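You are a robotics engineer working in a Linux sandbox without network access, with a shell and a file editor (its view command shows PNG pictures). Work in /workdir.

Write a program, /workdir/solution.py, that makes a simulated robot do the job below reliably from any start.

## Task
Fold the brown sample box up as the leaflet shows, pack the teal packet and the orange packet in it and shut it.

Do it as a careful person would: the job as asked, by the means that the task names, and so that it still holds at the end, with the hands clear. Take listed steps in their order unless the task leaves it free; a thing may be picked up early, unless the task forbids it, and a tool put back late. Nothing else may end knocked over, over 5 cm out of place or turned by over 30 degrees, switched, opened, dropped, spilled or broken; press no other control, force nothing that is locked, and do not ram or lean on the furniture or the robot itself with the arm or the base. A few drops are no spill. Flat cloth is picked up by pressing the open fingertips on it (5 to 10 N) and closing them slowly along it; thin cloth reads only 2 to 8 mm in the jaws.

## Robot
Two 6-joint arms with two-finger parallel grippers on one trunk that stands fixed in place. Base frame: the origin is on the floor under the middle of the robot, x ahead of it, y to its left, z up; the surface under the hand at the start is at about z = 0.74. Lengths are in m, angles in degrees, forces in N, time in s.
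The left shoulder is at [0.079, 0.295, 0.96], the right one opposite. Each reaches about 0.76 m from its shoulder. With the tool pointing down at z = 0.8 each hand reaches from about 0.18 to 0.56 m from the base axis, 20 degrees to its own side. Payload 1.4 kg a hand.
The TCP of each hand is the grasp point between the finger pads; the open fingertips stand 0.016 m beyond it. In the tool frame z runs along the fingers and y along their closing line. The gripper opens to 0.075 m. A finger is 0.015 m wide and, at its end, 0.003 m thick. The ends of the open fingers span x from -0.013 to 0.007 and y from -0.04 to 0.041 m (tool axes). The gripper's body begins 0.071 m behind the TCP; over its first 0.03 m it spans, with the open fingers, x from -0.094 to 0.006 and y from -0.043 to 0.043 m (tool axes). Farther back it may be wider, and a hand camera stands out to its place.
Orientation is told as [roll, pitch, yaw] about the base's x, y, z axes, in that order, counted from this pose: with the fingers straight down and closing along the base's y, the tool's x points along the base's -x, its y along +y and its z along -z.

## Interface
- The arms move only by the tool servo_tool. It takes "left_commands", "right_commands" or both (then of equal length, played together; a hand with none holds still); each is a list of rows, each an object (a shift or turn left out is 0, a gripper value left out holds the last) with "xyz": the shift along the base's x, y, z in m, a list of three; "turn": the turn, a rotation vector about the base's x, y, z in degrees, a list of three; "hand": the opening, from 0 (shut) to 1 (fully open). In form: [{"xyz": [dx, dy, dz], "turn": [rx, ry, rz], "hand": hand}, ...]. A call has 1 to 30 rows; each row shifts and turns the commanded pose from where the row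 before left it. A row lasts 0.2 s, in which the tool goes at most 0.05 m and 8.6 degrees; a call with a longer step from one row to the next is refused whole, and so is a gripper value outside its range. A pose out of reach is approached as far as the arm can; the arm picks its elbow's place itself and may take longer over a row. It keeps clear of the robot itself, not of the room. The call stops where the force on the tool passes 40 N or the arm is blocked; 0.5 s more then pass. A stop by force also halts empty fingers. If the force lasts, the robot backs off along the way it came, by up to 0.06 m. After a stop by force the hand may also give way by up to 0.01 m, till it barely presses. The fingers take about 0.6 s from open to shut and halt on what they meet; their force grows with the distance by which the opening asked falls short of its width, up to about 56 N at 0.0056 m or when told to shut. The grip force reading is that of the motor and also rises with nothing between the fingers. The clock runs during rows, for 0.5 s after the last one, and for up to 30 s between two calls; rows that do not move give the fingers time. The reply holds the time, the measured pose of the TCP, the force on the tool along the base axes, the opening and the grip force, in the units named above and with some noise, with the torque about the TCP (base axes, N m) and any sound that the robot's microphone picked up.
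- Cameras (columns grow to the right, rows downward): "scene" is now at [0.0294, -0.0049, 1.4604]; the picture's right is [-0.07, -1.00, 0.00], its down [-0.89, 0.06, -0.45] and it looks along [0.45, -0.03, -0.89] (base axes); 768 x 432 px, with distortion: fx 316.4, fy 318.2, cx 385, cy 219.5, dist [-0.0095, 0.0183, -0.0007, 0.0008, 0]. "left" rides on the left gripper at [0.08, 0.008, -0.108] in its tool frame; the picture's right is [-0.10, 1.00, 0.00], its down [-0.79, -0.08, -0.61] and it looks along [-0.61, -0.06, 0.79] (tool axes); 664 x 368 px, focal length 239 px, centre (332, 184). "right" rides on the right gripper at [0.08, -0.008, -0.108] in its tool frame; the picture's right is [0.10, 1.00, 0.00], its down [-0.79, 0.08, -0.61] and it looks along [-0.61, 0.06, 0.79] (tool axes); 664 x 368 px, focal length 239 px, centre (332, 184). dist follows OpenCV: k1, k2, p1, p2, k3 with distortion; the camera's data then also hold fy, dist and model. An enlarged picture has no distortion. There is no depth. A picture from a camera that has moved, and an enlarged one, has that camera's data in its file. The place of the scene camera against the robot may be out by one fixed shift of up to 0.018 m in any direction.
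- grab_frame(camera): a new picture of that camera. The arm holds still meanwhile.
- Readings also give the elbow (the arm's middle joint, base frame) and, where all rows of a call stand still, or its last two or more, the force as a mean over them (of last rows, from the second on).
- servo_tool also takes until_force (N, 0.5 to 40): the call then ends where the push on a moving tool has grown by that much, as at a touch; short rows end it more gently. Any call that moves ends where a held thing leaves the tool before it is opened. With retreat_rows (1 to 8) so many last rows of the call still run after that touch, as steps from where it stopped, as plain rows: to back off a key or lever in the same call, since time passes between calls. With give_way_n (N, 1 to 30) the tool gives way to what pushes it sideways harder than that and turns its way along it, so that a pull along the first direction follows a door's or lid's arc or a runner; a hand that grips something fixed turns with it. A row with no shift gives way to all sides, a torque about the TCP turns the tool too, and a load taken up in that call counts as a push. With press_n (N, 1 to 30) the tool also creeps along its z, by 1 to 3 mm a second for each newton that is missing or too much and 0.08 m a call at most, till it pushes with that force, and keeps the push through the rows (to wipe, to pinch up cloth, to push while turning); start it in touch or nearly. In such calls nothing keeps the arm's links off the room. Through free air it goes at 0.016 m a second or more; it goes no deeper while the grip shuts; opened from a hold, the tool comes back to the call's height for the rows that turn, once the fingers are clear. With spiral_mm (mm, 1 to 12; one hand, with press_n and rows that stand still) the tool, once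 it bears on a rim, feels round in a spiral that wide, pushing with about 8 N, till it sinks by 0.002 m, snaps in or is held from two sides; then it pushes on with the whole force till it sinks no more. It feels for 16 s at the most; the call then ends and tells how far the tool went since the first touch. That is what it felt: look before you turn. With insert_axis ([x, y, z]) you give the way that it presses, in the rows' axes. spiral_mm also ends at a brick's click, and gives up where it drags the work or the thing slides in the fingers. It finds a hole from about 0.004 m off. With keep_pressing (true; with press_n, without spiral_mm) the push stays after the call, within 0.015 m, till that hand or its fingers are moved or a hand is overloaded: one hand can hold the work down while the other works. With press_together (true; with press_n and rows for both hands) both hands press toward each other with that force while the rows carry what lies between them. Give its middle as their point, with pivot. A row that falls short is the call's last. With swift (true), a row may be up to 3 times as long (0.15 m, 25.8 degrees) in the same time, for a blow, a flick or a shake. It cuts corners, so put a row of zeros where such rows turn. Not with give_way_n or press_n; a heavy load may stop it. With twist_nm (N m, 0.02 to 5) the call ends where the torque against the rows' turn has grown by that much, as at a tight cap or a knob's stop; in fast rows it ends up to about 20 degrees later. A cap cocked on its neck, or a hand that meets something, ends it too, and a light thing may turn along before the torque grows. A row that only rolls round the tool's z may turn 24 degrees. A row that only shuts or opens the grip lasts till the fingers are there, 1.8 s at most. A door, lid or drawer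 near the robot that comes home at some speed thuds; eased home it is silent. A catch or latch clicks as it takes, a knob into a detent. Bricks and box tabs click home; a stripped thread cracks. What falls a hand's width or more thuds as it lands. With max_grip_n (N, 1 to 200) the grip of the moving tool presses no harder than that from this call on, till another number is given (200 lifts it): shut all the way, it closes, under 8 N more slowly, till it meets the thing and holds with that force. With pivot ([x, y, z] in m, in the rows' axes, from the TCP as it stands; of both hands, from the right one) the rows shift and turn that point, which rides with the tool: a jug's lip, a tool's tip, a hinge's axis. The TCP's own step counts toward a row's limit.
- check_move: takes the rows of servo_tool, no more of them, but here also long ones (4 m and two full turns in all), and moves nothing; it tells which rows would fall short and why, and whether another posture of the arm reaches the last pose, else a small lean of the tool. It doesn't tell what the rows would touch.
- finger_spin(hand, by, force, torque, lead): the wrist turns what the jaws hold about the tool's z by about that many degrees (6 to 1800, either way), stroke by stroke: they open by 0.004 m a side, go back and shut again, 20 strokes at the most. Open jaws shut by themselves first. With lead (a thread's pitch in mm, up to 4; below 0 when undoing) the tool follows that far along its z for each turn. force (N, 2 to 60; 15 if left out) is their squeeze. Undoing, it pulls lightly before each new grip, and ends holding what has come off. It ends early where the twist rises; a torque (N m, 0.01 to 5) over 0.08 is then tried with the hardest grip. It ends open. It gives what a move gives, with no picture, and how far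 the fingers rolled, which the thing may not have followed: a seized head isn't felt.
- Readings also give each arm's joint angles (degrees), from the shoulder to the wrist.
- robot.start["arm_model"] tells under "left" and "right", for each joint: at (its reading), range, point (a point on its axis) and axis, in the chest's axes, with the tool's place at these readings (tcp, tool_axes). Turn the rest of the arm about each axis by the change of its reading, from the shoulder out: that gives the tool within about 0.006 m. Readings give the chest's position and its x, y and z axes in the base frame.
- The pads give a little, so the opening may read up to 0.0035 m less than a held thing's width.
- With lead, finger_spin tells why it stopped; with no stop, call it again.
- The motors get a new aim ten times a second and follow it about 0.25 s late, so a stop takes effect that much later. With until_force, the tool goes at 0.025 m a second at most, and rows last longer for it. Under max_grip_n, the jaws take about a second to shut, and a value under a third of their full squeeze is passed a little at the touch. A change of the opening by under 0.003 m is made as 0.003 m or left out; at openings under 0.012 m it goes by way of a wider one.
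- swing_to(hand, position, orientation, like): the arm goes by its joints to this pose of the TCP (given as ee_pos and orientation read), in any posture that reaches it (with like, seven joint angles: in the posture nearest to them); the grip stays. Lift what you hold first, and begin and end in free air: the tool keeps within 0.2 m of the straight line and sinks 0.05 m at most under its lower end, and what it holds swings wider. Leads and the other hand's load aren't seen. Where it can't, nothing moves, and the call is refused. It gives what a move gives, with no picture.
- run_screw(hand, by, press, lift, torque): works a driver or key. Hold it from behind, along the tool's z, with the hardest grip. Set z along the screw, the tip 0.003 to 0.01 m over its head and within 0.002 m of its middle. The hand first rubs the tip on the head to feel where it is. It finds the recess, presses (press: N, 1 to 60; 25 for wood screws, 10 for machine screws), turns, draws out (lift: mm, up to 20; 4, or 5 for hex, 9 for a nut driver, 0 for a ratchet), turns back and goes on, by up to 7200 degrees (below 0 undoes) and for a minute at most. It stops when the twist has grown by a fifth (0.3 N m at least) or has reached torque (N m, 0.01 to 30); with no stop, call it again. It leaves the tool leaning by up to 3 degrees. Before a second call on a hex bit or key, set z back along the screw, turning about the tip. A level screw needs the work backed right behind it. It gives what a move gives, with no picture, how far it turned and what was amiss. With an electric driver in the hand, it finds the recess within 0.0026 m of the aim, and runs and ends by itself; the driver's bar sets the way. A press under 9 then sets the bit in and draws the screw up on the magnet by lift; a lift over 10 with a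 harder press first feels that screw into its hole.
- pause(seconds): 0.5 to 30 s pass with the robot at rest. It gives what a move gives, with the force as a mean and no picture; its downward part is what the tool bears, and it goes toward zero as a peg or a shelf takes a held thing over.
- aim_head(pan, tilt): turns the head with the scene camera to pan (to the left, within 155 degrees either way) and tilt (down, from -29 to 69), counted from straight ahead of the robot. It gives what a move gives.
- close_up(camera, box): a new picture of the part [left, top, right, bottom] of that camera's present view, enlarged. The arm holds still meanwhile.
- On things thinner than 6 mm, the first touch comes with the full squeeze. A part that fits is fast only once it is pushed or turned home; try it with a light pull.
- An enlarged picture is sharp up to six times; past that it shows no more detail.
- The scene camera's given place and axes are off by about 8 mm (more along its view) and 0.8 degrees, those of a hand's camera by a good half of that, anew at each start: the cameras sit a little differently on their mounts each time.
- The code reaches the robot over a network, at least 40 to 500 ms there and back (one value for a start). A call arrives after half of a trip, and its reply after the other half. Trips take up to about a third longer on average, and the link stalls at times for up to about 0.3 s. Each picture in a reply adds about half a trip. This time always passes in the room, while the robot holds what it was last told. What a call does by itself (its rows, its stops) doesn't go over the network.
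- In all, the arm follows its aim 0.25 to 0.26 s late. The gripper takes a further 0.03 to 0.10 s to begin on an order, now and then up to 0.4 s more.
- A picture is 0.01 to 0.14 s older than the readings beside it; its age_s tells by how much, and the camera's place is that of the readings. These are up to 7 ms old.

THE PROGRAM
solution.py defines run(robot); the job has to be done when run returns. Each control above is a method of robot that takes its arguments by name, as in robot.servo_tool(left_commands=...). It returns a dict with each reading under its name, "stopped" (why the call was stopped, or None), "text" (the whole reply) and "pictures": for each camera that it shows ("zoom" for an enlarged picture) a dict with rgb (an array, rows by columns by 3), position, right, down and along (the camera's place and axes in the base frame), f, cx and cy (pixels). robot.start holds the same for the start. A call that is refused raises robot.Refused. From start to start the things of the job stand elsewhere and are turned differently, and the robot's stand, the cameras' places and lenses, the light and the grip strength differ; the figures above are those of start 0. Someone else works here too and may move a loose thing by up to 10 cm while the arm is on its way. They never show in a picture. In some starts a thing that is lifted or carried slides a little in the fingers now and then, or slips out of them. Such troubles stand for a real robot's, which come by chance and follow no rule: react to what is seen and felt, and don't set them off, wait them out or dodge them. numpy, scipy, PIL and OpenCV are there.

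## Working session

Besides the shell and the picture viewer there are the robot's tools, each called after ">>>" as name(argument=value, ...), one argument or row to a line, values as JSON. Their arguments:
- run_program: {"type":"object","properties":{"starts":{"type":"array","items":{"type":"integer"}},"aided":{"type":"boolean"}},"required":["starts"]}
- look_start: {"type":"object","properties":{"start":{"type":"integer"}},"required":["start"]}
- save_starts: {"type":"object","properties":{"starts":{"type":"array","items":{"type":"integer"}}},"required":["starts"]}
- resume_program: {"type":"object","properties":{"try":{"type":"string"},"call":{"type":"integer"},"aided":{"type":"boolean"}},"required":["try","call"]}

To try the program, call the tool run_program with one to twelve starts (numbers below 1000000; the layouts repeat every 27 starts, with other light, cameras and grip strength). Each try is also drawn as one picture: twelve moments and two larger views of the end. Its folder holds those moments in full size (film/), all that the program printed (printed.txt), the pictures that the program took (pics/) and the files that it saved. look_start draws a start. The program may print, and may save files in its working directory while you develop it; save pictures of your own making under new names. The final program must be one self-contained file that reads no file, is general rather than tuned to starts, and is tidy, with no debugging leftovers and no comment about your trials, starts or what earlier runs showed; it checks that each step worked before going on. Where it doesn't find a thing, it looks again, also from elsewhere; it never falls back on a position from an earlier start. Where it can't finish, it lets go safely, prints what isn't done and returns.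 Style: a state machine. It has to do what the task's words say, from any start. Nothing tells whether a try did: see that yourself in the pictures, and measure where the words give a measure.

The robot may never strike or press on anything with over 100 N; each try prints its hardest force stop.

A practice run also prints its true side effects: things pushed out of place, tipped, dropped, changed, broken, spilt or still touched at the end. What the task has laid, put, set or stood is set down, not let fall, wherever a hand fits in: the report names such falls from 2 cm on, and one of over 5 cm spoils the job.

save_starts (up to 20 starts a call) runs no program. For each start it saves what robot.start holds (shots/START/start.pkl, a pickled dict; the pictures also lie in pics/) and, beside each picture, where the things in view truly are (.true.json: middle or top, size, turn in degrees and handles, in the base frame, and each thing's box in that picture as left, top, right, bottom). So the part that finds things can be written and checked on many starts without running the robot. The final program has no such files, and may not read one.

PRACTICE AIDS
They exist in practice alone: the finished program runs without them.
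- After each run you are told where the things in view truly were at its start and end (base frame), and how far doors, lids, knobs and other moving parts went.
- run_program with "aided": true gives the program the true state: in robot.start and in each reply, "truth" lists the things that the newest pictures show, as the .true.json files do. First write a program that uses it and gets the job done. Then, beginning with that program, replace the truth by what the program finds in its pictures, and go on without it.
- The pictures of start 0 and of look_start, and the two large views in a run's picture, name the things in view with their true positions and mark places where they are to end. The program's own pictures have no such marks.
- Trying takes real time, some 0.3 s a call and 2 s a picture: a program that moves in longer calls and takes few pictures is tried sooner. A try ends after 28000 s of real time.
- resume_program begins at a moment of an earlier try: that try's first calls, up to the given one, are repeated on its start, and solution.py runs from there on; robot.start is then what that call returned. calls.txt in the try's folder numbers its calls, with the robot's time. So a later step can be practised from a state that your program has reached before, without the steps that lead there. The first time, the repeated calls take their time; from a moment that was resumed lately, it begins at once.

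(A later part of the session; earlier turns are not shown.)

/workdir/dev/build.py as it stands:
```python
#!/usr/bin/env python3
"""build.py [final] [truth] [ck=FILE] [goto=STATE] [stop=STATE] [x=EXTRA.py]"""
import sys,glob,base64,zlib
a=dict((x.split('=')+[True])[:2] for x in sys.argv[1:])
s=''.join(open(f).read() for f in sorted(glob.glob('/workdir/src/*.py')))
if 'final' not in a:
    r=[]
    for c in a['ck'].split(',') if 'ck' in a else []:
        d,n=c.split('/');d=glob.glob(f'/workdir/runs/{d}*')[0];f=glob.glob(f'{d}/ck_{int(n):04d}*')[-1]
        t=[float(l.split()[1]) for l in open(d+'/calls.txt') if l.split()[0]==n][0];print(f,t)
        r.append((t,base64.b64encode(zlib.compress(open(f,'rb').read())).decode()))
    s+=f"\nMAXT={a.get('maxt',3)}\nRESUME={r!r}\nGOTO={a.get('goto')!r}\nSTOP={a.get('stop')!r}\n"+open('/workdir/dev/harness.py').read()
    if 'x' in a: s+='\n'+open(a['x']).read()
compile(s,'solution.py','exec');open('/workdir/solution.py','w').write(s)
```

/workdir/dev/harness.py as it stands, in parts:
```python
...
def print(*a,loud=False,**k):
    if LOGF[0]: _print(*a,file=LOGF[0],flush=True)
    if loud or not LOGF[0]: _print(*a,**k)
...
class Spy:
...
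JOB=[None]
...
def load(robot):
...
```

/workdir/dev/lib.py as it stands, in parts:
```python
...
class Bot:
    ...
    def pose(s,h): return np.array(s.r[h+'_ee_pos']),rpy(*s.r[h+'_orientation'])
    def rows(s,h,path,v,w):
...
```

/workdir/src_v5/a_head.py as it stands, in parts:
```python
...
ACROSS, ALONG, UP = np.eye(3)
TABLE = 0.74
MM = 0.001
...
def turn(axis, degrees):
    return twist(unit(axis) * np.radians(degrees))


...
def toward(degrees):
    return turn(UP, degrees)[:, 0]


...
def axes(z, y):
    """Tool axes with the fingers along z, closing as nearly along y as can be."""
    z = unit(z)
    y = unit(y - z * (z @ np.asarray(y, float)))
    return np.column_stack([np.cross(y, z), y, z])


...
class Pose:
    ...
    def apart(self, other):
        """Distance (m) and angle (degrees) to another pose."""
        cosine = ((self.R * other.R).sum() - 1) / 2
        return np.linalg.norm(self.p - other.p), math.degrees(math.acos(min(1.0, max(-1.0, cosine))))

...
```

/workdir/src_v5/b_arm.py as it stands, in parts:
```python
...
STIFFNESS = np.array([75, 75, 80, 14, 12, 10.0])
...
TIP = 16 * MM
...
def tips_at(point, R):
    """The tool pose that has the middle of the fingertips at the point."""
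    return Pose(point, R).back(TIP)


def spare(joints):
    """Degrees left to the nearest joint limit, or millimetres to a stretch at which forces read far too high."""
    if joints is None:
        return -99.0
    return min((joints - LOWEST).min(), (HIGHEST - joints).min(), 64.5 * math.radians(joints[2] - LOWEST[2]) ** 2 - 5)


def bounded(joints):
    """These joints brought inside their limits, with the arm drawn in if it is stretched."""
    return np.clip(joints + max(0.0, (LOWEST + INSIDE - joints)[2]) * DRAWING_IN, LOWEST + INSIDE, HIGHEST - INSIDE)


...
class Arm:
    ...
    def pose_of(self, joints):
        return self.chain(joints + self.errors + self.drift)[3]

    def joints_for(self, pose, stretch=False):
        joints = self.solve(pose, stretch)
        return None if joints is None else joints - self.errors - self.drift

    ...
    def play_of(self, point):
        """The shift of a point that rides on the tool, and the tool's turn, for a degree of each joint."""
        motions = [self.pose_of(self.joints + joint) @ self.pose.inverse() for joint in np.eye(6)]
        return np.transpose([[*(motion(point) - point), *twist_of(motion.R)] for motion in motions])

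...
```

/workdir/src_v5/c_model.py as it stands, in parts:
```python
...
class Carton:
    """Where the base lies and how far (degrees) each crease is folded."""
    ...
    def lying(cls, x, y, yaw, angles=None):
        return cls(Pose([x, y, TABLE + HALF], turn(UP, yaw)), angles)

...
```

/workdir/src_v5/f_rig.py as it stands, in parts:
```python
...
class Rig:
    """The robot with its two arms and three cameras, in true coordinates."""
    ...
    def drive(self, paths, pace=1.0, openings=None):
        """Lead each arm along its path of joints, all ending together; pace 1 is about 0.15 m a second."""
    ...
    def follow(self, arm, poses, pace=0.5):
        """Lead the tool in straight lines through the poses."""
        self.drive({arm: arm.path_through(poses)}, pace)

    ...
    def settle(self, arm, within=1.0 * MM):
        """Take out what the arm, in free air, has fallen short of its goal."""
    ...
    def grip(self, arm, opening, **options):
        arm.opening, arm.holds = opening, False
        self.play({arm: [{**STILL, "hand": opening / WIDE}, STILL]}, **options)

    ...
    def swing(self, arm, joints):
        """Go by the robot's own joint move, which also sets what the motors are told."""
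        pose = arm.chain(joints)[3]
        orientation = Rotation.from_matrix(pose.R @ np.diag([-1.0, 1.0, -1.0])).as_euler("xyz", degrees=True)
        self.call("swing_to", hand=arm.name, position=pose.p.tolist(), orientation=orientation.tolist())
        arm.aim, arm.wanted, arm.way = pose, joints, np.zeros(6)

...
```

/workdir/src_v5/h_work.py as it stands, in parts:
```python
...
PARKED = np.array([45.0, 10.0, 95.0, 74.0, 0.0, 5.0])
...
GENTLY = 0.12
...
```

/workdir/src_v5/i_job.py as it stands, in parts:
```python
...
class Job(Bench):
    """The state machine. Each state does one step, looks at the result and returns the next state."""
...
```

```bash
cd /workdir && cat src/h_work.py
```

```text
# ---------------------------------------------------------------- skills

CAMERA_IN_TOOL = np.array([0.08, 0.0, -0.108])
SIGHT_IN_TOOL = unit([-0.3, 0.0, 0.95])
PARKED = np.array([45.0, 10.0, 95.0, 74.0, 0.0, 5.0])
LEAN_ON = 8 * MM
PRESS_ON = 14 * MM
BEAR_DOWN = 26 * MM
GENTLY = 0.12
SLIP = 1.1
RECOGNISED = 0.27
TABLE_TOP = [[x, y, TABLE] for x in (0.22, 0.75) for y in (-0.15, 0.42)]
LID_PARTS = carried_by("back")
SPRUNG_OPEN, SHUT = {"back": 46, "lid": 39, "flap": 56}, {"back": 88, "lid": 88, "flap": 90}
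SQUARE_FIRST = [0, -15, 15, -30, 30, -45, 45]
KEPT_SHARE = [0, 15, 60], [0.5, 0.565, 0.6]


class Bench:
    """What is known of the table and the things on it, and the skills that work with them."""

    def __init__(self, robot):
        self.rig = Rig(robot)
        self.left, self.right = self.rig.arms
        self.rng = np.random.default_rng(0)
        self.carton = None
        self.corner = (0.0, -1.0)
        self.things = np.zeros((0, 3))
        self.packets = {}
        self.packed = {}
        self.held = {}
        self.load = None
        self.unsure = {}
        self.overview = None

    @property
    def locked(self):
        """Whether both tabs of the front wall have been heard to click home."""
        return self.rig.clicks >= 2

    def surroundings(self, arm=None, but=None):
        """All but the carton and the packet named; the other arm counts if this one is given."""
        clouds = [pose(PACKET_DOTS) for colour, pose in self.packets.items() if colour != but]
        found = Obstacles(self.corner, self.things).plus(*clouds)
        other = self.rig.other(arm)
        return found.beside(other, [other.joints], other.width) if arm else found

    def obstacles(self, arm):
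        return self.surroundings(arm).plus(self.carton.dots())

    def travel(self, arm, goal, opening=None, obstacles=None):
        """Go through free air to a pose or to joints."""
        arm.drifted(np.zeros(6))
        joints = arm.joints_for(goal) if isinstance(goal, Pose) else goal
        if spare(joints) < 0:
            raise Trouble(f"the {arm.name} arm cannot reach there")
        opening = arm.opening if opening is None else opening
        path = route(arm, joints, obstacles or self.obstacles(arm), max(opening, arm.opening))
        self.rig.drive({arm: path}, openings={arm: opening})

    def park(self, arm):
        self.travel(arm, PARKED * [arm.side, 1, 1, 1, 1, arm.side], WIDE)

    def lookouts(self, arm, target, obstacles, gap, count, far=0.27):
        """Joints from which the hand's camera has the target in plain sight."""
        found = []
        for _ in range(200 * count):
            R = axes(turn(toward(self.rng.uniform(0, 360)), self.rng.uniform(0, 60)) @ -UP,
                     toward(self.rng.uniform(0, 360)))
            joints = arm.joints_for(Pose(target - R @ (SIGHT_IN_TOOL * self.rng.uniform(0.18, far) + CAMERA_IN_TOOL), R))
            if spare(joints) > 6 and (R @ SIGHT_IN_TOOL)[2] < -0.55 and obstacles.gap(arm, joints, WIDE) > gap:
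                found.append(joints)
                if len(found) == count:
                    break
        return found

    def stand_by(self, arm):
        """Take the hand to its own side of the carton, where its camera looks at it."""
        middle = self.carton.at(0, 0, 25)
        options = self.lookouts(arm, middle, self.obstacles(arm), 0.03, 60, far=0.33)

        def cost(joints):
            beside = (arm.side * (hand_skin(arm.pose_of(joints), WIDE) - middle)[:, 1]).min()
            return 3000 * max(0.0, 0.12 - beside) + np.abs(joints - arm.wanted).max()

        if options:
            self.travel(arm, min(options, key=cost), WIDE)
        else:
            self.park(arm)

    def close_view(self, points):
        """An enlarged picture of these points from the scene camera."""
        pixels = self.overview.project(points)[0]
        middle, size = (pixels.max(0) + pixels.min(0)) / 2, self.overview.size
        half = min(max(((np.ptp(pixels, axis=0) + 30) / size).max(), 0.2), 1.0) * size / 2
        middle = np.clip(middle, half, size - half)
        return self.rig.view("scene", [*(middle - half), *(middle + half)])

    def look(self, **doubt):
        """Measure the carton anew, and with it how far the hands are off and where nearby packets lie."""
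        views = [self.close_view(self.carton.corners())] + [self.rig.view(arm.name) for arm in self.rig.arms]
        fit = self.measure(views, doubt)
        if fit.match < RECOGNISED:
            raise Trouble("the carton does not look as it should")
        self.carton, self.unsure = fit.carton, {}
        for arm, drift in zip(self.rig.arms, fit.drifts[1:]):
            arm.drifted(drift)
        self.packets = {colour: find_packet(views[0], colour) or pose for colour, pose in self.packets.items()}

    def measure(self, views, doubt):
        """The best fit of the carton, which may have tipped onto its back wall or off it unless it is held."""
        if any(self.held.values()) and self.carton.tilt > 5:
            return measured(self.carton, views, {"shift": 0.012, "turn": 5, **doubt})
        creeping = {name: 1.2 for name in (("back", "lid") if self.locked else SIDES) if self.carton.angles[name] > 20}
        guesses = [self.carton] if self.held else self.postures()
        return max((measured(guess, views, {**creeping, **doubt} if guess.tilt < 5 else {**doubt, "back": 0})
                    for guess in guesses), key=lambda fit: fit.evidence)

    def postures(self):
        """The ways in which the carton can rest by itself."""
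        if self.carton.angles["back"] > 70:
            return [self.carton.laid().bent(angles) for angles in (SHUT if self.carton.gape > 16 else {}, SPRUNG_OPEN)]
        return [self.carton.resting(tipped) for tipped in {False, self.carton.angles["back"] > 20}]

    def confirm(self, **doubt):
        """A last look from close by; returns the small motion by which the carton lies off where it was thought."""
        expected = self.carton
        self.look(**doubt)
        distance, angle = self.carton.pose.apart(expected.pose)
        if distance > 0.025 or angle > 12:
            raise Trouble("the carton has moved")
        return self.carton.laid().pose @ expected.laid().pose.inverse()

    def search(self, near):
        """Views in which to seek a thing that was last known there: from the head, then from the hands."""
        for arm in self.rig.arms:
            self.park(arm)
        yield self.close_view([near + 0.17 * toward(way) for way in range(0, 360, 90)])
        yield self.close_view(TABLE_TOP)
        for spot in [near, self.carton.at(0, 0), *(self.carton.at(*170 * toward(way)) for way in range(0, 360, 60))]:
            for arm in self.rig.arms:
                for joints in self.lookouts(arm, spot, self.obstacles(arm), 0.03, 1, far=0.35):
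                    self.travel(arm, joints)
                    yield self.rig.view(arm.name)
                    self.park(arm)

    def make_way(self, arm, postures, swept=NOTHING):
        """Take the other hand, if it is idle, out of the way of these postures and of what they move."""
        other = self.rig.other(arm)
        zones = (Obstacles(self.corner).beside(arm, postures, AJAR), 0.05), (Obstacles(self.corner, swept), ROOMY)
        if other not in self.held and any(zone.gap(other, other.joints, other.width) < room for zone, room in zones):
            self.park(other)

    def take(self, pinch, plan):
        """Close the fingers on the panel, after a last look; returns the plan fitted to where the carton lies."""
        arm = pinch.arm
        self.make_way(arm, pinch.sweep(self.carton, plan), np.vstack([carton.dots() for carton in through(plan, 15)]))
        self.travel(arm, pinch.entry(self.carton, plan[0]).back(RUN_UP), AJAR)
        motion = self.confirm(**{pinch.name: 3})
        plan = [carton.moved(motion) for carton in plan]
        pose = pinch.entry(self.carton, plan[0])
        if min(spare(arm.joints_for(pose.back(way))) for way in (0, RUN_UP)) < -0.5:
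            raise Trouble(f"the {pinch.name} has moved out of reach")
        self.rig.follow(arm, [pose.back(RUN_UP)])
        self.rig.settle(arm, 2 * MM)
        self.rig.follow(arm, [pose])
        self.rig.settle(arm)
        self.held[arm] = pinch
        if not self.rig.hold(arm, 200, PINCHED, 2 * MM):
            raise Trouble(f"the {arm.name} fingers did not close on the {pinch.name}")
        self.carton = plan[0]
        return plan

    def grasp(self, options, plan):
        """Take the pinch, out of these, that best leads the carton through the plan."""
        rated = best_pinch(options, plan, self.surroundings(), self.carton)
        return self.take(feasible(rated, f"pinch the {options[0].name}"), plan)

    def lead(self, arm, *cartons, press=LEAN_ON, pace=0.6):
        """Bring the carton by the pinched panel through these states, leaning on the table."""
        states = through([self.carton, *cartons], 8)
        poses = [self.held[arm].on(carton) + -press * UP for carton in states]
        try:
            self.rig.follow(arm, poses, pace)
        except Trouble:
            self.carton = states[np.argmin([np.dot(pose.apart(arm.pose), [500, 1]) for pose in poses])]
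            raise
        self.carton = states[-1]

    def let_go(self, *arms, opening=AJAR):
        for arm in arms:
            if arm in self.held:
                if self.held.pop(arm):
                    self.rig.grip(arm, opening)
                self.withdraw(arm, -arm.goal.R[:, 2] * RUN_UP)

    def withdraw(self, arm, shift):
        """Move the tool that way from where it is, bending aside where the arm does not reach."""
        here = Pose(arm.pose.p, arm.goal.R)
        ends = [Pose(here.p + shift + aside * 0.4 * np.linalg.norm(shift) * way, turn(way, aside * angle) @ here.R)
                for aside in (0, 0.5, 1) for angle in (0, 15) for way in BALL if way @ shift > -MM]
        end, _ = easiest(ends, lambda pose, _: spare(arm.joints_for(pose)), 3.0)
        self.rig.follow(arm, [end or here])

    def overbend(self, arm, plan, most, dwell, press=LEAN_ON):
        """Hold the pinched panel well past its place, as far as there is room, so that it springs back to there."""
        pinch, last = self.held[arm], plan[-1]
        for angle in np.arange(last.angles[pinch.name], most + 1, 2):
            if best_pinch([pinch], [plan[-1], last.bent({pinch.name: angle})], self.surroundings(arm))[1] < 0.05:
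                break
            last = last.bent({pinch.name: angle})
        self.unsure = {pinch.name: 40}
        self.lead(arm, *plan[1:], last, press=press)
        if dwell:
            self.rig.wait(dwell)
        rest = last.angles[pinch.name] * np.interp(dwell, *KEPT_SHARE)
        self.lead(arm, last.bent({pinch.name: rest + 11}), press=press)
        self.lead(arm, self.carton.laid(), press=0)
        self.let_go(arm)
        self.carton = self.carton.bent({pinch.name: rest})
        self.stand_by(arm)
        self.look(**{pinch.name: 8})

    def wall_pinches(self, arm, name):
        """Pinches on a side wall that keep above the packets, and above the table where the wall leans far out."""
        out = 29 if self.packed or self.carton.angles[name] < 45 else 23
        return pinches(arm, name, [out], [0, -25, 25], SQUARE_FIRST)

    def carry(self, goal, suits=lambda carton: False):
        """Bring the carton by a side wall to that place, or to one that suits, with as many grips as it takes."""
        walls = [self.wall_pinches(arm, name) for arm in (self.right, self.left) for name in SIDES
                 if self.carton.angles[name] > 30]
        for _ in range(6):
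            ways = [(options, between(self.carton, Carton(goal.pose, self.carton.angles), share))
                    for share in (1.0, 0.7, 0.4, 0.2) for options in walls]
            way, score = easiest(ways, lambda way, _: best_pinch(*way, self.surroundings(), self.carton, 0.6)[1], 0.6)
            if score < FEASIBLE:
                spots = [(x, y, 19.5 if self.packed else 1.5) for x in (0, -30, 30) for y in (0, -25, 25)]
                self.drag(self.rig.arms, spots, capped((goal.pose.p - self.carton.pose.p) * [1, 1, 0], 0.07))
            else:
                arm = way[0][0].arm
                self.lead(arm, *self.grasp(*way)[1:], press=2 * MM)
                self.let_go(arm)
                self.look()
            distance, angle = self.carton.pose.apart(goal.pose)
            if distance < 0.025 and angle < 8 or suits(self.carton):
                return
        raise Trouble("the carton could not be brought into place")

    def best_place(self, rate, yaws):
        """The nearest place on the table where the carton is rated well even if it lies a little askew."""
        rest = cKDTree(self.surroundings().points)

        def rating(place, floor):
            score = (place.dots().mean(0)[:2] - self.corner - 0.02).min() / 0.02
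            if score > floor:
                swept = np.vstack([carton.dots()[::3] for carton in between(self.carton, place, size=15)[1:]])
                score = min(score, rest.query(swept, distance_upper_bound=0.05)[0].min() / 0.02)
            for askew in (-3, 3):
                if score > max(floor, 0.0):
                    score = min(score, rate(place.moved(Pose.about(place.pose.p, UP, askew))))
            return score

        yaws = [yaw for yaw in yaws if abs(yaw + 140 - wrap(self.carton.yaw + 140)) < 172]
        stations = itertools.product((0.38, 0.42, 0.46), self.corner[1] + steps(0.08, 0.28, 0.041), yaws)
        places = sorted((Carton.lying(*place, self.carton.angles) for place in stations),
                        key=lambda place: np.dot(place.pose.apart(self.carton.pose), [500, 1]))
        return easiest(places, rating, 0.8)

    def arrange(self, rate, yaws=range(-210, -59, 15)):
        """Bring the carton to where the next step is rated well enough; tells whether it lies so now."""
        for wanted in (0.65, 0.4, FEASIBLE):
            here = rate(self.carton)
            if here >= wanted:
                return True
            place, score = self.best_place(rate, yaws)
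            if score > max(here + 0.1, FEASIBLE):
                self.carry(place, lambda carton: rate(carton) >= wanted)
        return rate(self.carton) >= FEASIBLE

    def prepare(self, ways, **where):
        """Arrange the carton for one of the ways, each some pinches and what gives their plan, and take hold.

        Returns the arm and the plan.
        """
        def best(carton):
            return easiest(ways, lambda way, _: best_pinch(way[0], way[1](carton), self.surroundings(), carton, 0.9)[1], 0.9)

        self.arrange(lambda carton: best(carton)[1], **where)
        options, plan_for = feasible(best(self.carton), f"pinch the {ways[0][0][0].name}")
        return options[0].arm, self.grasp(options, plan_for(self.carton))

    def team_up(self, team, **where):
        """Arrange the carton for the two strokes that team picks on it, and return them."""
        self.arrange(lambda carton: team(carton)[1], **where)
        return feasible(team(self.carton), "bring both hands to the carton")

    def begin(self, stroke, frame, swept=NOTHING):
        """Bring the hand to the start of a stroke."""
        self.make_way(stroke.arm, stroke.sweep(frame), swept)
        self.travel(stroke.arm, *stroke.on(frame)[0])
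        self.held[stroke.arm] = None

    def pin(self, stroke, frame, press=PRESS_ON):
        """From the start of a pin's stroke, press on the thing."""
        arm, (pose, _) = stroke.arm, stroke.on(frame)[0]
        self.rig.follow(arm, [pose])
        self.rig.settle(arm, 2 * MM)
        self.rig.follow(arm, [pose + -(HOVER * MM + press) * UP], GENTLY)

    def slide(self, arms, frame, spots, shift, around, own=NOTHING, press=PRESS_ON):
        """Push a thing, with its own points, along the table under the fingertips of an arm, which is returned."""
        ends = [(frame + way, around.plus(own + way)) for way in (0 * shift, shift)]
        rated = easiest(pins(arms, spots, (0, 15, 28, 42, 55)), lambda pin, floor: min(pin.rate(*end, floor) for end in ends))
        stroke = feasible(rated, "slide a thing that has to be moved")
        self.begin(stroke, frame, np.vstack([own + part * shift for part in (0.5, 1)]))
        self.pin(stroke, frame, press)
        self.rig.follow(stroke.arm, [stroke.arm.goal + SLIP * shift], 0.3)
        self.let_go(stroke.arm)
        return stroke.arm

    def drag(self, arms, spots, shift):
        """Slide the carton under fingertips on one of these spots (mm) of its base."""
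        before = self.carton
        arm = self.slide(arms, before.pose, spots, shift, self.surroundings(), before.dots())
        self.carton = before.moved(Pose(0.85 * shift))
        self.stand_by(arm)
        self.look()
```

```bash
cd /workdir && sed -n 78,175p runs/089_start46/log.txt | grep -v "hist\| L " | cut -c1-170; grep -h "squeezed 0.013" runs/08[2-9]*/log.txt | awk '{print $4,$5,$6,$7,$8}' | sort -k4 | tr '\n' ';'
```

```text
=== 373 t=838 real=1084 lock_front (378,-145) yaw -165.5 s+=86 fe+=86 be+=92 s-=77 fe-=76 be-=94 f=49
 [373] carry to [ 0.38  -0.143] -135
 [373] pinch right side+ (23, 0, 0, 1)
 [379] look m=0.53/389 moved 0,0 err 5.6 7.0 0.7 r[-1,,0,,3]
 [389] look m=0.52/389 moved 7,0 err 5.7 7.1 0.9 r[1,1,0]
 [396] look m=0.55/446 moved 0,0 err 6.0 7.3 0.7 l[,1,,0,-2] r[,0,-1,,3]
 [423] insist [ 3. -0. 21.] lead 45 (381,-148) yaw -135.7 s+=86 fe+=110 be+=92 s-=85 fe-=108 be-=94 f=92 t=57 i=38
 [428] insist [ 4.  3. 21.] lead 36 (381,-148) yaw -135.7 s+=90 fe+=109 be+=92 s-=89 fe-=106 be-=94 f=91 t=61 i=46
   !! 430 servo_tool ['stopped in row 4 (left hand): the held thing left the tool; the comman']
 [431] insist [6. 2. 2.] lead 0 (381,-148) yaw -135.7 tilt 2 s+=90 fe+=90 be+=92 s-=90 fe-=90 be-=94 f=89 t=96 i=60 b=2
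 [435] squeezed 0.0095 0.0101 8.9 [89.8, 70.4, 107.9]
 [438] squeezed 0.0 0.0087 27.3 [90.5, 71.2, 108.9]
 [443] look m=0.57/290 moved 4,0 err 6.2 6.6 1.0 be-=90/94 t=82/71 i=98/109 l[,0,-2,,0] r[,1,-1,,1]
 [447] bear 10 [0.3, 0.4, 12.1] [ 50. -54.  52.] (384,-150) yaw -135.8 be+=92 be-=94
 [449] squeezed 0.013 0.0129 0.0 [89.6, 74.8, 104.1]
 [451] squeezed 0.0095 0.0098 1.7 [89.7, 75.9, 104.1]
 [453] squeezed 0.0 0.0087 29.9 [90.4, 75.8, 104.6]
 [454] bear 15 [-1.0, -0.3, 20.1] [ 52. -56.  51.] (384,-150) yaw -135.8 be+=92 be-=94
 [456] squeezed 0.013 0.0129 0.1 [89.6, 76.0, 102.9]
 [458] squeezed 0.0095 0.0098 1.6 [89.7, 76.9, 103.1]
 [460] squeezed 0.0 0.0087 29.1 [90.4, 76.9, 103.5]
 [461] bear 21 [-0.5, 2.8, 23.9] [ 53. -57.  50.] (384,-150) yaw -135.8 be+=92 be-=94
 [463] squeezed 0.013 0.0129 0.0 [89.6, 76.6, 102.3]
 [465] squeezed 0.0095 0.0098 1.7 [89.7, 77.5, 102.5]
 [467] squeezed 0.0 0.0087 29.6 [90.3, 77.5, 102.9]
 [468] bear 28 [-1.3, 1.2, 26.8] [ 54. -59.  47.] (385,-150) yaw -135.7 be+=92 be-=94
 [470] squeezed 0.013 0.0129 0.1 [89.6, 77.2, 101.8]
 [472] squeezed 0.0095 0.0098 1.4 [89.7, 78.0, 102.0]
 [474] squeezed 0.0 0.0087 29.3 [90.3, 78.1, 102.4]
 [475] bear 0 [-0.5, -0.6, -1.9] [ 48. -55.  54.] (385,-150) yaw -135.7 be+=92 be-=94
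TROUBLE [475] lock_front: the tabs did not click home ['press_tabs']
     l err [-4.8 -0.7  5.1] [-0.2  0.7  0. ] w 0.0087 F [0.0, -0.1, 0.3]
     r err [6.7 1.7 6.3] [ 0.8 -1.2 -0.2] w 0.0 F [-0.5, -0.6, -1.9]
lock_front: the tabs did not click home
=== 475 t=1034 real=1408 recover (385,-150) yaw -135.7 be+=92 be-=94
 [490] look m=0.52/780 moved 0,0 err 6.3 7.1 0.7 f=95/90 t=96/78 i=93/101 l[,1,,1,-1] r[,1,-2,,3]
=== 490 t=1069 real=1446 lock_front (385,-150) yaw -135.8 be+=92 be-=94
 [497] look m=0.51/427 moved 0,0 err 6.3 6.7 0.7 be-=90/94 t=82/78 l[-2,,2,-2] r[,0,-1,,2]
 [511] insist [-1. -0.  2.] lead 5 (385,-150) yaw -135.8 be+=92 be-=94
 [513] insist [2. 0. 2.] lead 0 (385,-150) yaw -135.7 be+=92 be-=94
 [515] insist [ 2. -2.  1.] lead 0 (385,-150) yaw -135.7 be+=92 be-=94
 [519] insist [ 1. -3.  0.] lead 1 (385,-150) yaw -135.7 be+=92 be-=94
 [522] squeezed 0.0095 0.0098 4.6 [90.3, 78.9, 101.5]
 [525] squeezed 0.0 0.009 32.7 [90.5, 78.8, 101.7]
 [531] look m=0.65/304 moved 5,1 err 6.1 6.7 0.6 be-=90/94 t=82/78 i=98/103 l[,1,-1,,0] r[3,0,1]
 [535] bear 10 [0.6, 1.3, 5.3] [ 47. -47.  39.] (389,-154) yaw -135.2 be+=92 be-=94
 [537] squeezed 0.013 0.0129 0.2 [89.5, 77.7, 101.3]
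 [539] squeezed 0.0095 0.0098 1.9 [89.6, 78.3, 101.7]
 [541] squeezed 0.0 0.0087 29.1 [90.4, 78.0, 102.4]
 [542] bear 15 [-5.7, -0.1, 15.9] [ 48. -48.  37.] (388,-154) yaw -135.3 be+=92 be-=94
 [544] squeezed 0.013 0.0129 0.0 [89.5, 77.7, 101.2]
 [547] squeezed 0.0095 0.0095 2.3 [90.2, 78.9, 101.5]
 [549] squeezed 0.0 0.009 28.2 [90.4, 78.5, 101.9]
 [550] bear 21 [-3.0, -2.8, 21.1] [ 48. -50.  34.] (388,-153) yaw -135.3 be+=91 be-=94
 [552] squeezed 0.013 0.0129 0.0 [90.2, 78.5, 100.5]
   !! 553 servo_tool ['heard: click, click']
 [554] squeezed 0.0095 0.009 23.9 [90.5, 79.7, 100.7]
   !! 555 servo_tool ['stopped in row 2 (left hand): the held thing left the tool; the comman']
 [556] bear 0 [1.2, 0.2, -2.3] [ 43. -46.  38.] (389,-154) yaw -136.0 be+=91 be-=94
 [562] look m=0.63/395 moved 7,1 err 6.8 6.4 0.6 be-=90/94 l[-3,,0,-2] r[0,2,0]
=== 562 t=1209 real=1641 raise_back (389,-160) yaw -135.5 be+=91 be-=94
0.0133 0.3 [90.5, 59.5, 113.8];0.0128 1.4 [90.1, 62.6, 110.9];0.0127 1.2 [90.4, 63.2, 111.6];0.0128 0.5 [90.2, 63.7, 110.3];0.0136 0.3 [90.3, 66.7, 108.3];0.0128 0.3 [90.4, 69.0, 106.3];0.013 1.0 [90.3, 69.7, 106.1];0.0127 0.0 [90.3, 71.2, 107.5];0.013 2.7 [89.7, 71.5, 101.7];0.013 1.5 [89.4, 71.5, 102.7];0.0127 0.0 [90.0, 73.8, 105.0];0.0129 0.0 [89.6, 74.8, 104.1];0.0129 0.1 [89.6, 76.0, 102.9];0.0129 0.0 [89.6, 76.6, 102.3];0.0129 0.1 [89.6, 77.2, 101.8];0.0129 0.0 [89.5, 77.7, 101.2];0.0129 0.2 [89.5, 77.7, 101.3];0.0128 0.6 [90.0, 78.0, 100.9];0.0127 0.0 [89.5, 78.5, 100.4];0.0129 0.0 [90.2, 78.5, 100.5];0.0128 0.0 [90.0, 79.0, 100.0];0.0127 0.1 [89.7, 79.1, 99.9];0.0128 0.1 [90.5, 79.3, 99.7];0.0127 0.0 [90.1, 79.7, 99.3];0.0129 0.0 [89.5, 79.7, 99.3];0.013 0.3 [89.5, 79.8, 99.2];0.0125 0.0 [89.5, 81.0, 98.0];0.0128 0.4 [89.5, 81.0, 98.0];0.0127 0.1 [89.5, 81.2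, 97.8];0.0126 0.1 [89.5, 81.3, 97.7];0.0126 0.1 [89.5, 81.3, 97.7];0.0125 0.0 [90.5, 81.5, 97.5];0.0129 0.0 [89.5, 81.9, 97.2];0.0125 0.1 [89.5, 82.1, 97.0];0.0128 0.0 [89.5, 82.2, 96.8];0.0127 0.0 [89.5, 82.4, 96.6];0.0128 0.0 [89.4, 82.8, 96.3];0.0129 0.3 [89.5, 83.5, 95.6];0.0128 0.1 [90.5, 84.0, 95.4];0.0168 26.3 [90.5, 95.1, 62.3];0.0126 55.4 [90.6, 96.1, 60.8];0.0138 6.1 [90.6, 96.6, 60.1];
```

```bash
cd /workdir && cat > dev/x_block.py <<'EOF'
def run(robot):
    job=Job(Spy(robot));JOB[0]=job;rig=job.rig;arm=job.right
    for a in rig.arms: rig.swing(a, PARKED * [a.side, 1, 1, 1, 1, a.side])
    job.carton=Carton.lying(0.4,0.5,0)
    rig.grip(arm,0.0)
    for spot,way,lean,spin in (((.42,-.2),0,0,0),((.42,-.2),90,-30,0),((.38,-.2),90,30,0),((.42,-.2),0,30,0),((.42,-.2),0,50,0),((.5,-.2),90,-55,0),((.42,-.15),0,50,90)):
        R=turn(toward(way),lean)@axes(-UP,toward(90+spin))
        p=tips_at(np.array([*spot,TABLE+0.03]),R)
        if spare(arm.joints_for(p))<3: print('skip',way,lean);continue
        rig.follow(arm,[p+0.05*UP,p],1.0);rig.settle(arm,2*MM)
        rig.follow(arm,[p+-0.045*UP],GENTLY)
        print('--',way,lean,spin,arm.joints.round())
        for f in (10,15,20,25,30,35):
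            levers = np.degrees(arm.play_of(arm.pose([0, 0, TIP]))[2]);dq=-np.degrees(f*levers/STIFFNESS)
            goal=arm.pose_of(arm.joints+dq);d=goal.apart(arm.pose);tip=arm.pose([0,0,TIP])
            try: _bd(rig,arm,f);ok='ok'
            except Trouble as e: ok=str(e)[20:90]
            print(f,dq.round(1),round(d[0]*1e3),round(d[1],1),rig.robot.last['right_contact_force'],((arm.pose([0,0,TIP])-tip)/MM).round(),ok)
            if ok!='ok':break
        rig.drive({arm:[arm.joints]},.5);rig.follow(arm,[p+0.05*UP],1.0)
def _bd(self,arm,force):
    levers = np.degrees(arm.play_of(arm.pose([0, 0, TIP]))[2])
    self.drive({arm: [bounded(arm.joints - np.degrees(force * levers / STIFFNESS))]}, 0.15)
EOF
python3 dev/build.py x=dev/x_block.py; python3 - <<'EOF'
import json,glob
for s in (0,2,3):
    f=glob.glob(f'/workdir/shots/{s}/pics/*scene*.true.json') or glob.glob(f'/workdir/shots/{s}/**/*scene*.true.json',recursive=True)
    t=json.load(open(f[0]))
    t=t if isinstance(t,list) else t.get('things',t)
    print(s,[(o['name'],o.get('centre')) for o in t if o['name'] in('brown sample box','teal packet','orange packet')])
EOF
```

```text
0 [('brown sample box', [0.386, -0.034, 0.741]), ('teal packet', [0.317, 0.179, 0.749]), ('orange packet', [0.532, 0.175, 0.749])]
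2 [('brown sample box', [0.452, -0.204, 0.741]), ('teal packet', [0.411, 0.045, 0.749]), ('orange packet', [0.56, -0.015, 0.749])]
3 [('brown sample box', [0.485, -0.128, 0.741]), ('teal packet', [0.51, 0.064, 0.749]), ('orange packet', [0.336, 0.138, 0.749])]
```

>>> run_program(
  starts=[2],
)

```text
start 2: the program ran to its end; ended at 179 s after 91 calls; force stops 3, the hardest at 41 N; side effects: none; picture: runs/090_start2/film.png
truly, at the start (base frame, m): brown sample box middle [0.452, -0.204, 0.741], turned -88.0 degrees; teal packet middle [0.411, 0.045, 0.749], turned -56.0 degrees; brown sample box inside top [0.453, -0.204, 0.743], turned -88.0 degrees; orange packet middle [0.56, -0.015, 0.749], turned 22.0 degrees; spool of white cord middle [0.55, 0.16, 0.763], turned 180.0 degrees; brown sample box left front ear middle [0.361, -0.112, 0.741], turned to -0.0 degrees (shut 90.0, open 0.0); brown sample box left side middle [0.448, -0.108, 0.741], turned to -0.0 degrees (shut 90.0, open 0.0); brown sample box right front ear middle [0.368, -0.303, 0.741], turned to -0.0 degrees (shut 90.0, open 0.0); brown sample box left back ear middle [0.533, -0.105, 0.741], turned to 0.0 degrees (shut 90.0, open 0.0); brown sample box wall top middle [0.339, -0.209, 0.741], turned to -0.0 degrees (shut 90.0, open 0.0); brown sample box front wall middle [0.366, -0.207, 0.741], turned to -0.0 degrees (shut 90.0, open 0.0); brown sample box inner wall middle [0.312, -0.21, 0.741], turned to -0.0 degrees (shut 90.0, open 0.0); brown sample box right side middle [0.455, -0.3, 0.741], turned to -0.0 degrees (shut 90.0, open 0.0); brown sample box left lid wing middle [0.617, -0.113, 0.741], turned to 0.0 degrees (shut 90.0, open 0.0); brown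 sample box back wall middle [0.537, -0.201, 0.741], turned to -0.0 degrees (shut 90.0, open 0.0); brown sample box right back ear middle [0.541, -0.296, 0.741], turned to 0.0 degrees (shut 90.0, open 0.0)
truly, at the end (base frame, m): brown sample box middle [0.467, -0.202, 0.742], turned -87.0 degrees; teal packet middle [0.411, 0.045, 0.749], turned -56.0 degrees; brown sample box inside top [0.468, -0.202, 0.743], turned -87.0 degrees; orange packet middle [0.56, -0.015, 0.749], turned 22.0 degrees; brown sample box front wall middle [0.381, -0.206, 0.742], turned to 0.0 degrees (shut 90.0, open 0.0); brown sample box wall top middle [0.354, -0.208, 0.742], turned to -0.0 degrees (shut 90.0, open 0.0); brown sample box left front ear middle [0.374, -0.111, 0.742], turned to 1.1 degrees (shut 90.0, open 0.0); brown sample box left side middle [0.462, -0.106, 0.742], turned to 0.1 degrees (shut 90.0, open 0.0); brown sample box inner wall middle [0.327, -0.209, 0.742], turned to 0.0 degrees (shut 90.0, open 0.0); brown sample box right front ear middle [0.384, -0.302, 0.742], turned to 0.9 degrees (shut 90.0, open 0.0); brown sample box right side middle [0.472, -0.297, 0.742], turned to -0.0 degrees (shut 90.0, open 0.0); brown sample box back wall middle [0.552, -0.197, 0.742], turned to -0.0 degrees (shut 90.0, open 0.0); brown sample box left back ear middle [0.547, -0.102, 0.742], turned to 0.4 degrees (shut 90.0, open 0.0); brown sample box right back ear middle [0.557, -0.292, 0.742], turned to 1.3 degrees (shut 90.0, open 0.0); brown sample box lid middle [0.633, -0.193, 0.742], turned to 0.0 degrees (shut 90.0, open 0.0); brown sample box left lid wing middle [0.631, -0.108, 0.742], turned to -0.0 degrees (shut 90.0, open 0.0)
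truly, parts that move: brown sample box left front ear turns from 90 (shut) to 0 (open) degrees: -0 at the start, -0 to 1.1 on the way, 1.1 at the end; brown sample box left side turns from 90 (shut) to 0 (open) degrees: -0 at the start, -0 to 0.1 on the way, 0.1 at the end; brown sample box right front ear turns from 90 (shut) to 0 (open) degrees: -0 at the start, -0 to 1 on the way, 0.9 at the end; brown sample box left back ear turns from 90 (shut) to 0 (open) degrees: 0 at the start, 0 to 0.4 on the way, 0.4 at the end; brown sample box wall top turns from 90 (shut) to 0 (open) degrees: -0 at the start, -0 to 0.7 on the way, -0 at the end; brown sample box front wall turns from 90 (shut) to 0 (open) degrees: -0 at the start, -0 to 1 on the way, 0 at the end; brown sample box inner wall turns from 90 (shut) to 0 (open) degrees: -0 at the start, -0 to 0.4 on the way, 0 at the end; brown sample box right side turns from 90 (shut) to 0 (open) degrees: -0 at the start, -0 to 0.1 on the way, -0 at the end
ed in row 5 (right hand): the force on the tool passed its limit ']
25 [  0.    6.    1.  -18.1  -2.8   0.2] 90 11.5 [0.9, 0.1, 0.9] [-3.  2.  5.]  (stopped in row 5 (right hand): the force on the tool passed its limi
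-- 0 30 0 [ 1. 48. 98. 33. 31.  2.]
10 [ 0.   2.6  1.  -1.7 -4.6 -1.3] 31 5.0 [0.5, -1.0, 12.5] [ 0. -2. -1.] ok
15 [-0.   3.9  1.6 -2.6 -6.9 -1.9] 46 7.4 [-3.5, 0.1, 17.6] [-1. -0. -1.] ok
20 [-0.   5.2  2.1 -3.5 -9.2 -2.6] 61 9.8 [-0.3, -0.4, 21.4] [ 0. -1. -0.] ok
25 [ -0.    6.5   2.6  -4.6 -11.4  -3.2] 76 12.2 [-3.7, -0.4, 28.4] [-0. -0. -1.] ok
30 [ -0.    7.8   3.   -5.9 -13.9  -3.9] 91 14.7 [-4.2, 0.1, 30.2] [-2. -0. -3.] ok
35 [ -0.    9.1   3.4  -7.6 -16.5  -4.7] 105 17.3 [-1.0, -0.7, 34.0] [-3. -1. -3.] ok
-- 0 50 0 [-6. 56. 93. 36. 52. -8.]
10 [-0.   2.5  0.8 -2.7 -6.7 -2. ] 38 6.8 [-3.7, 0.2, 11.6] [-0. -1. -2.] ok
15 [ -0.    3.8   1.1  -4.1 -10.   -3. ] 56 10.3 [-6.3, 3.1, 19.0] [-1. -0. -1.] ok
20 [ -0.    5.    1.5  -5.7 -13.3  -4. ] 74 13.7 [-5.1, 1.3, 23.1] [-0. -1. -1.] ok
25 [ -0.    6.3   1.8  -7.3 -16.7  -5. ] 92 17.2 [-1.9, 1.4, 26.7] [-1. -0. -1.] ok
30 [ -0.    7.5   2.1  -9.3 -20.1  -6.1] 110 20.9 [-1.1, 0.6, 28.3] [-0.  0. -1.] ok
35 [ -0.    8.7   2.4 -11.1 -23.6  -7.2] 128 24.6 [-0.5, 0.4, 32.9] [-2. -0. -3.] ok
-- 90 -55 0 [ 18.  39. 134. -49. -14.  10.]
10 [-0.   3.3  1.9  7.4  1.  -0. ] 72 12.7 [4.9, 2.1, 10.4] [-1.  3. -1.] ok
15 [-0.   5.   2.9 11.1  1.3 -0.1] 108 19.1 [-0.1, -1.2, 21.8] [-3.  2. -3.] ok
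20 [-0.   6.6  3.8 14.7  1.7 -0.1] 142 25.2 [-1.1, -0.9, 24.6] [-4.  1. -4.] ok
   !! 73 servo_tool ['stopped in row 9 (right hand): the arm was blocked (hand on something ']
25 [-0.   8.2  4.7 18.2  2.  -0.2] 174 31.2 [-2.4, -1.9, 6.0] [ 8.  1. 11.]  (stopped in row 9 (right hand): the arm was blocked (hand on somethin
-- 0 50 90 [  6.  42. 113.  15.  54. -80.]
10 [-0.   2.8  1.3  1.2 -5.8  0.1] 42 7.9 [-0.1, 0.8, 14.9] [ 0. -1. -1.] ok
15 [ 0.   4.2  2.   1.7 -8.7  0.1] 62 11.7 [-4.9, 1.2, 21.8] [-0.  0. -1.] ok
20 [  0.    5.5   2.6   2.1 -11.6   0.1] 82 15.5 [-0.9, -0.7, 25.2] [-1. -0. -2.] ok
25 [ -0.    6.9   3.2   2.4 -14.5  -0. ] 101 19.1 [-2.3, 1.1, 30.4] [-2. -1. -5.] ok
30 [  0.    8.2   3.7   2.4 -17.4  -0.2] 118 22.5 [-2.0, 0.1, 37.2] [ 1. -0. -1.] ok
   !! 88 servo_tool ['stopped in row 2 (right hand): the force on the tool passed its limit ']
35 [ -0.    9.6   4.4   2.6 -20.4  -0.4] 137 26.0 [-0.2, -0.2, 2.6] [ 9.  3. 13.]  (stopped in row 2 (right hand): the force on the tool passed its limi
```

```bash
cd /workdir; cat runs/090_start2/printed.txt | cut -c1-200 | head -32
```

```text
-- 0 0 0 [14. 46. 93. 41.  0. 14.]
10 [-0.   2.7  1.1 -1.9 -0.6 -0. ] 23 2.0 [-1.5, -2.6, 14.7] [-1. -0. -0.] ok
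15 [ 0.   4.   1.7 -2.9 -0.9  0. ] 35 2.9 [-2.5, -1.6, 17.8] [-0. -0. -1.] ok
20 [ 0.   5.3  2.2 -3.9 -1.2  0. ] 46 3.9 [1.9, 0.2, 22.5] [-0. -0. -0.] ok
25 [-0.   6.7  2.8 -4.8 -1.4  0. ] 57 4.8 [1.7, -1.0, 28.1] [-2. -0. -1.] ok
30 [-0.   7.9  3.3 -6.  -1.7  0.1] 68 5.5 [-0.1, -0.5, 30.4] [-2. -1. -4.] ok
35 [ 0.   9.2  3.7 -7.4 -2.   0.1] 78 5.8 [-1.1, -1.3, 36.0] [-0. -0. -1.] ok
-- 90 -30 0 [ 18.  28. 131. -10.  -9.  16.]
10 [ 0.   2.7  1.7  3.8  0.7 -0. ] 47 8.2 [-0.5, -0.9, 7.6] [-1.  1.  0.] ok
15 [-0.   4.1  2.5  5.7  1.  -0. ] 70 12.4 [-3.1, 0.2, 18.4] [-2. -0. -2.] ok
20 [-0.   5.4  3.3  7.6  1.2 -0.1] 93 16.5 [0.3, 0.5, 23.4] [-3. -0. -2.] ok
25 [-0.   6.7  4.1  9.4  1.5 -0.1] 114 20.3 [-1.3, -0.6, 29.4] [-3.  0. -4.] ok
30 [-0.   8.   4.8 11.1  1.8 -0.1] 134 24.0 [-2.7, -2.3, 35.1] [-2.  1. -1.] ok
   !! 22 servo_tool ["right OOR: row 4 (row 4: the arm would meet the robot's body; short by 0.004 m and 1.0 degrees)", 'stopped in row 5 (right hand): the force on the tool passed its limit ']
35 [-0.   9.3  5.6 13.3  2.  -0.1] 156 28.3 [-0.7, -2.3, 3.6] [13.  1. 11.]  (stopped in row 5 (right hand): the force on the tool passed its limi
-- 90 30 0 [13. 71. 57. 83.  6. 11.]
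10 [-0.   2.4  0.4 -6.9 -1.2  0. ] 35 4.3 [-3.2, -0.9, 11.6] [ 1. -0. -1.] ok
15 [ -0.    3.6   0.6 -10.4  -1.7   0.1] 53 6.5 [-1.0, 0.5, 14.8] [ 0. -0. -1.] ok
20 [ -0.    4.8   0.8 -14.2  -2.3   0.1] 71 8.9 [-6.5, 0.0, 19.6] [ 0. -0. -1.] ok
   !! 34 servo_tool ['stopped in row 5 (right hand): the force on the tool passed its limit ']
25 [  0.    6.    1.  -18.1  -2.8   0.2] 90 11.5 [0.9, 0.1, 0.9] [-3.  2.  5.]  (stopped in row 5 (right hand): the force on the tool passed its limi
-- 0 30 0 [ 1. 48. 98. 33. 31.  2.]
10 [ 0.   2.6  1.  -1.7 -4.6 -1.3] 31 5.0 [0.5, -1.0, 12.5] [ 0. -2. -1.] ok
15 [-0.   3.9  1.6 -2.6 -6.9 -1.9] 46 7.4 [-3.5, 0.1, 17.6] [-1. -0. -1.] ok
20 [-0.   5.2  2.1 -3.5 -9.2 -2.6] 61 9.8 [-0.3, -0.4, 21.4] [ 0. -1. -0.] ok
25 [ -0.    6.5   2.6  -4.6 -11.4  -3.2] 76 12.2 [-3.7, -0.4, 28.4] [-0. -0. -1.] ok
30 [ -0.    7.8   3.   -5.9 -13.9  -3.9] 91 14.7 [-4.2, 0.1, 30.2] [-2. -0. -3.] ok
35 [ -0.    9.1   3.4  -7.6 -16.5  -4.7] 105 17.3 [-1.0, -0.7, 34.0] [-3. -1. -3.] ok
-- 0 50 0 [-6. 56. 93. 36. 52. -8.]
10 [-0.   2.5  0.8 -2.7 -6.7 -2. ] 38 6.8 [-3.7, 0.2, 11.6] [-0. -1. -2.] ok
15 [ -0.    3.8   1.1  -4.1 -10.   -3. ] 56 10.3 [-6.3, 3.1, 19.0] [-1. -0. -1.] ok
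20 [ -0.    5.    1.5  -5.7 -13.3  -4. ] 74 13.7 [-5.1, 1.3, 23.1] [-0. -1. -1.] ok
```

```bash
cd /workdir && cat > dev/x_block.py <<'EOF'
def run(robot):
    job=Job(Spy(robot));JOB[0]=job;rig=job.rig;arm=job.right
    for a in rig.arms: rig.swing(a, PARKED * [a.side, 1, 1, 1, 1, a.side])
    job.carton=Carton.lying(0.4,0.5,0)
    rig.grip(arm,0.0)
    for spot,way,lean,spin,fs in (((.5,-.2),90,-55,0,(25,)),((.5,-.2),90,-55,0,(5,10,13,16,19,22,25,28)),((.42,-.2),90,-30,0,(28,)),((.42,-.2),0,50,0,(30,)),((.55,-.1),110,-60,0,(20,)),((.55,-.1),110,-60,0,(4,8,12,16,20))):
        R=turn(toward(way),lean)@axes(-UP,toward(90+spin))
        p=tips_at(np.array([*spot,TABLE+0.03]),R)
        if spare(arm.joints_for(p))<3: print('skip',way,lean);continue
        rig.follow(arm,[p+0.05*UP,p],1.0);rig.settle(arm,2*MM)
        rig.follow(arm,[p+-0.045*UP],GENTLY)
        print('--',way,lean,spin,arm.joints.round())
        for f in fs:
            levers = np.degrees(arm.play_of(arm.pose([0, 0, TIP]))[2]);dq=-np.degrees(f*levers/STIFFNESS)
            goal=arm.pose_of(arm.joints+dq);d=goal.apart(arm.pose);tip=arm.pose([0,0,TIP]);d0=arm.goal.apart(arm.pose)
            try: _bd(rig,arm,f);ok='ok'
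            except Trouble as e: ok=str(e)[20:260]
            print(f,dq.round(1),round(d0[0]*1e3),round(d0[1],1),'->',round(d[0]*1e3),round(d[1],1),'rows',ROWS[0],rig.robot.last['right_contact_force'],ok)
            if ok!='ok':break
        rig.drive({arm:[arm.joints]},.5);rig.follow(arm,[p+0.05*UP],1.0)
ROWS=[0]
_play=Rig.play
def play(s,rows,**k): ROWS[0]=max(map(len,rows.values()));return _play(s,rows,**k)
Rig.play=play
def _bd(self,arm,force):
    levers = np.degrees(arm.play_of(arm.pose([0, 0, TIP]))[2])
    self.drive({arm: [bounded(arm.joints - np.degrees(force * levers / STIFFNESS))]}, 0.15)
EOF
python3 dev/build.py x=dev/x_block.py
```

```text
(no output)
```

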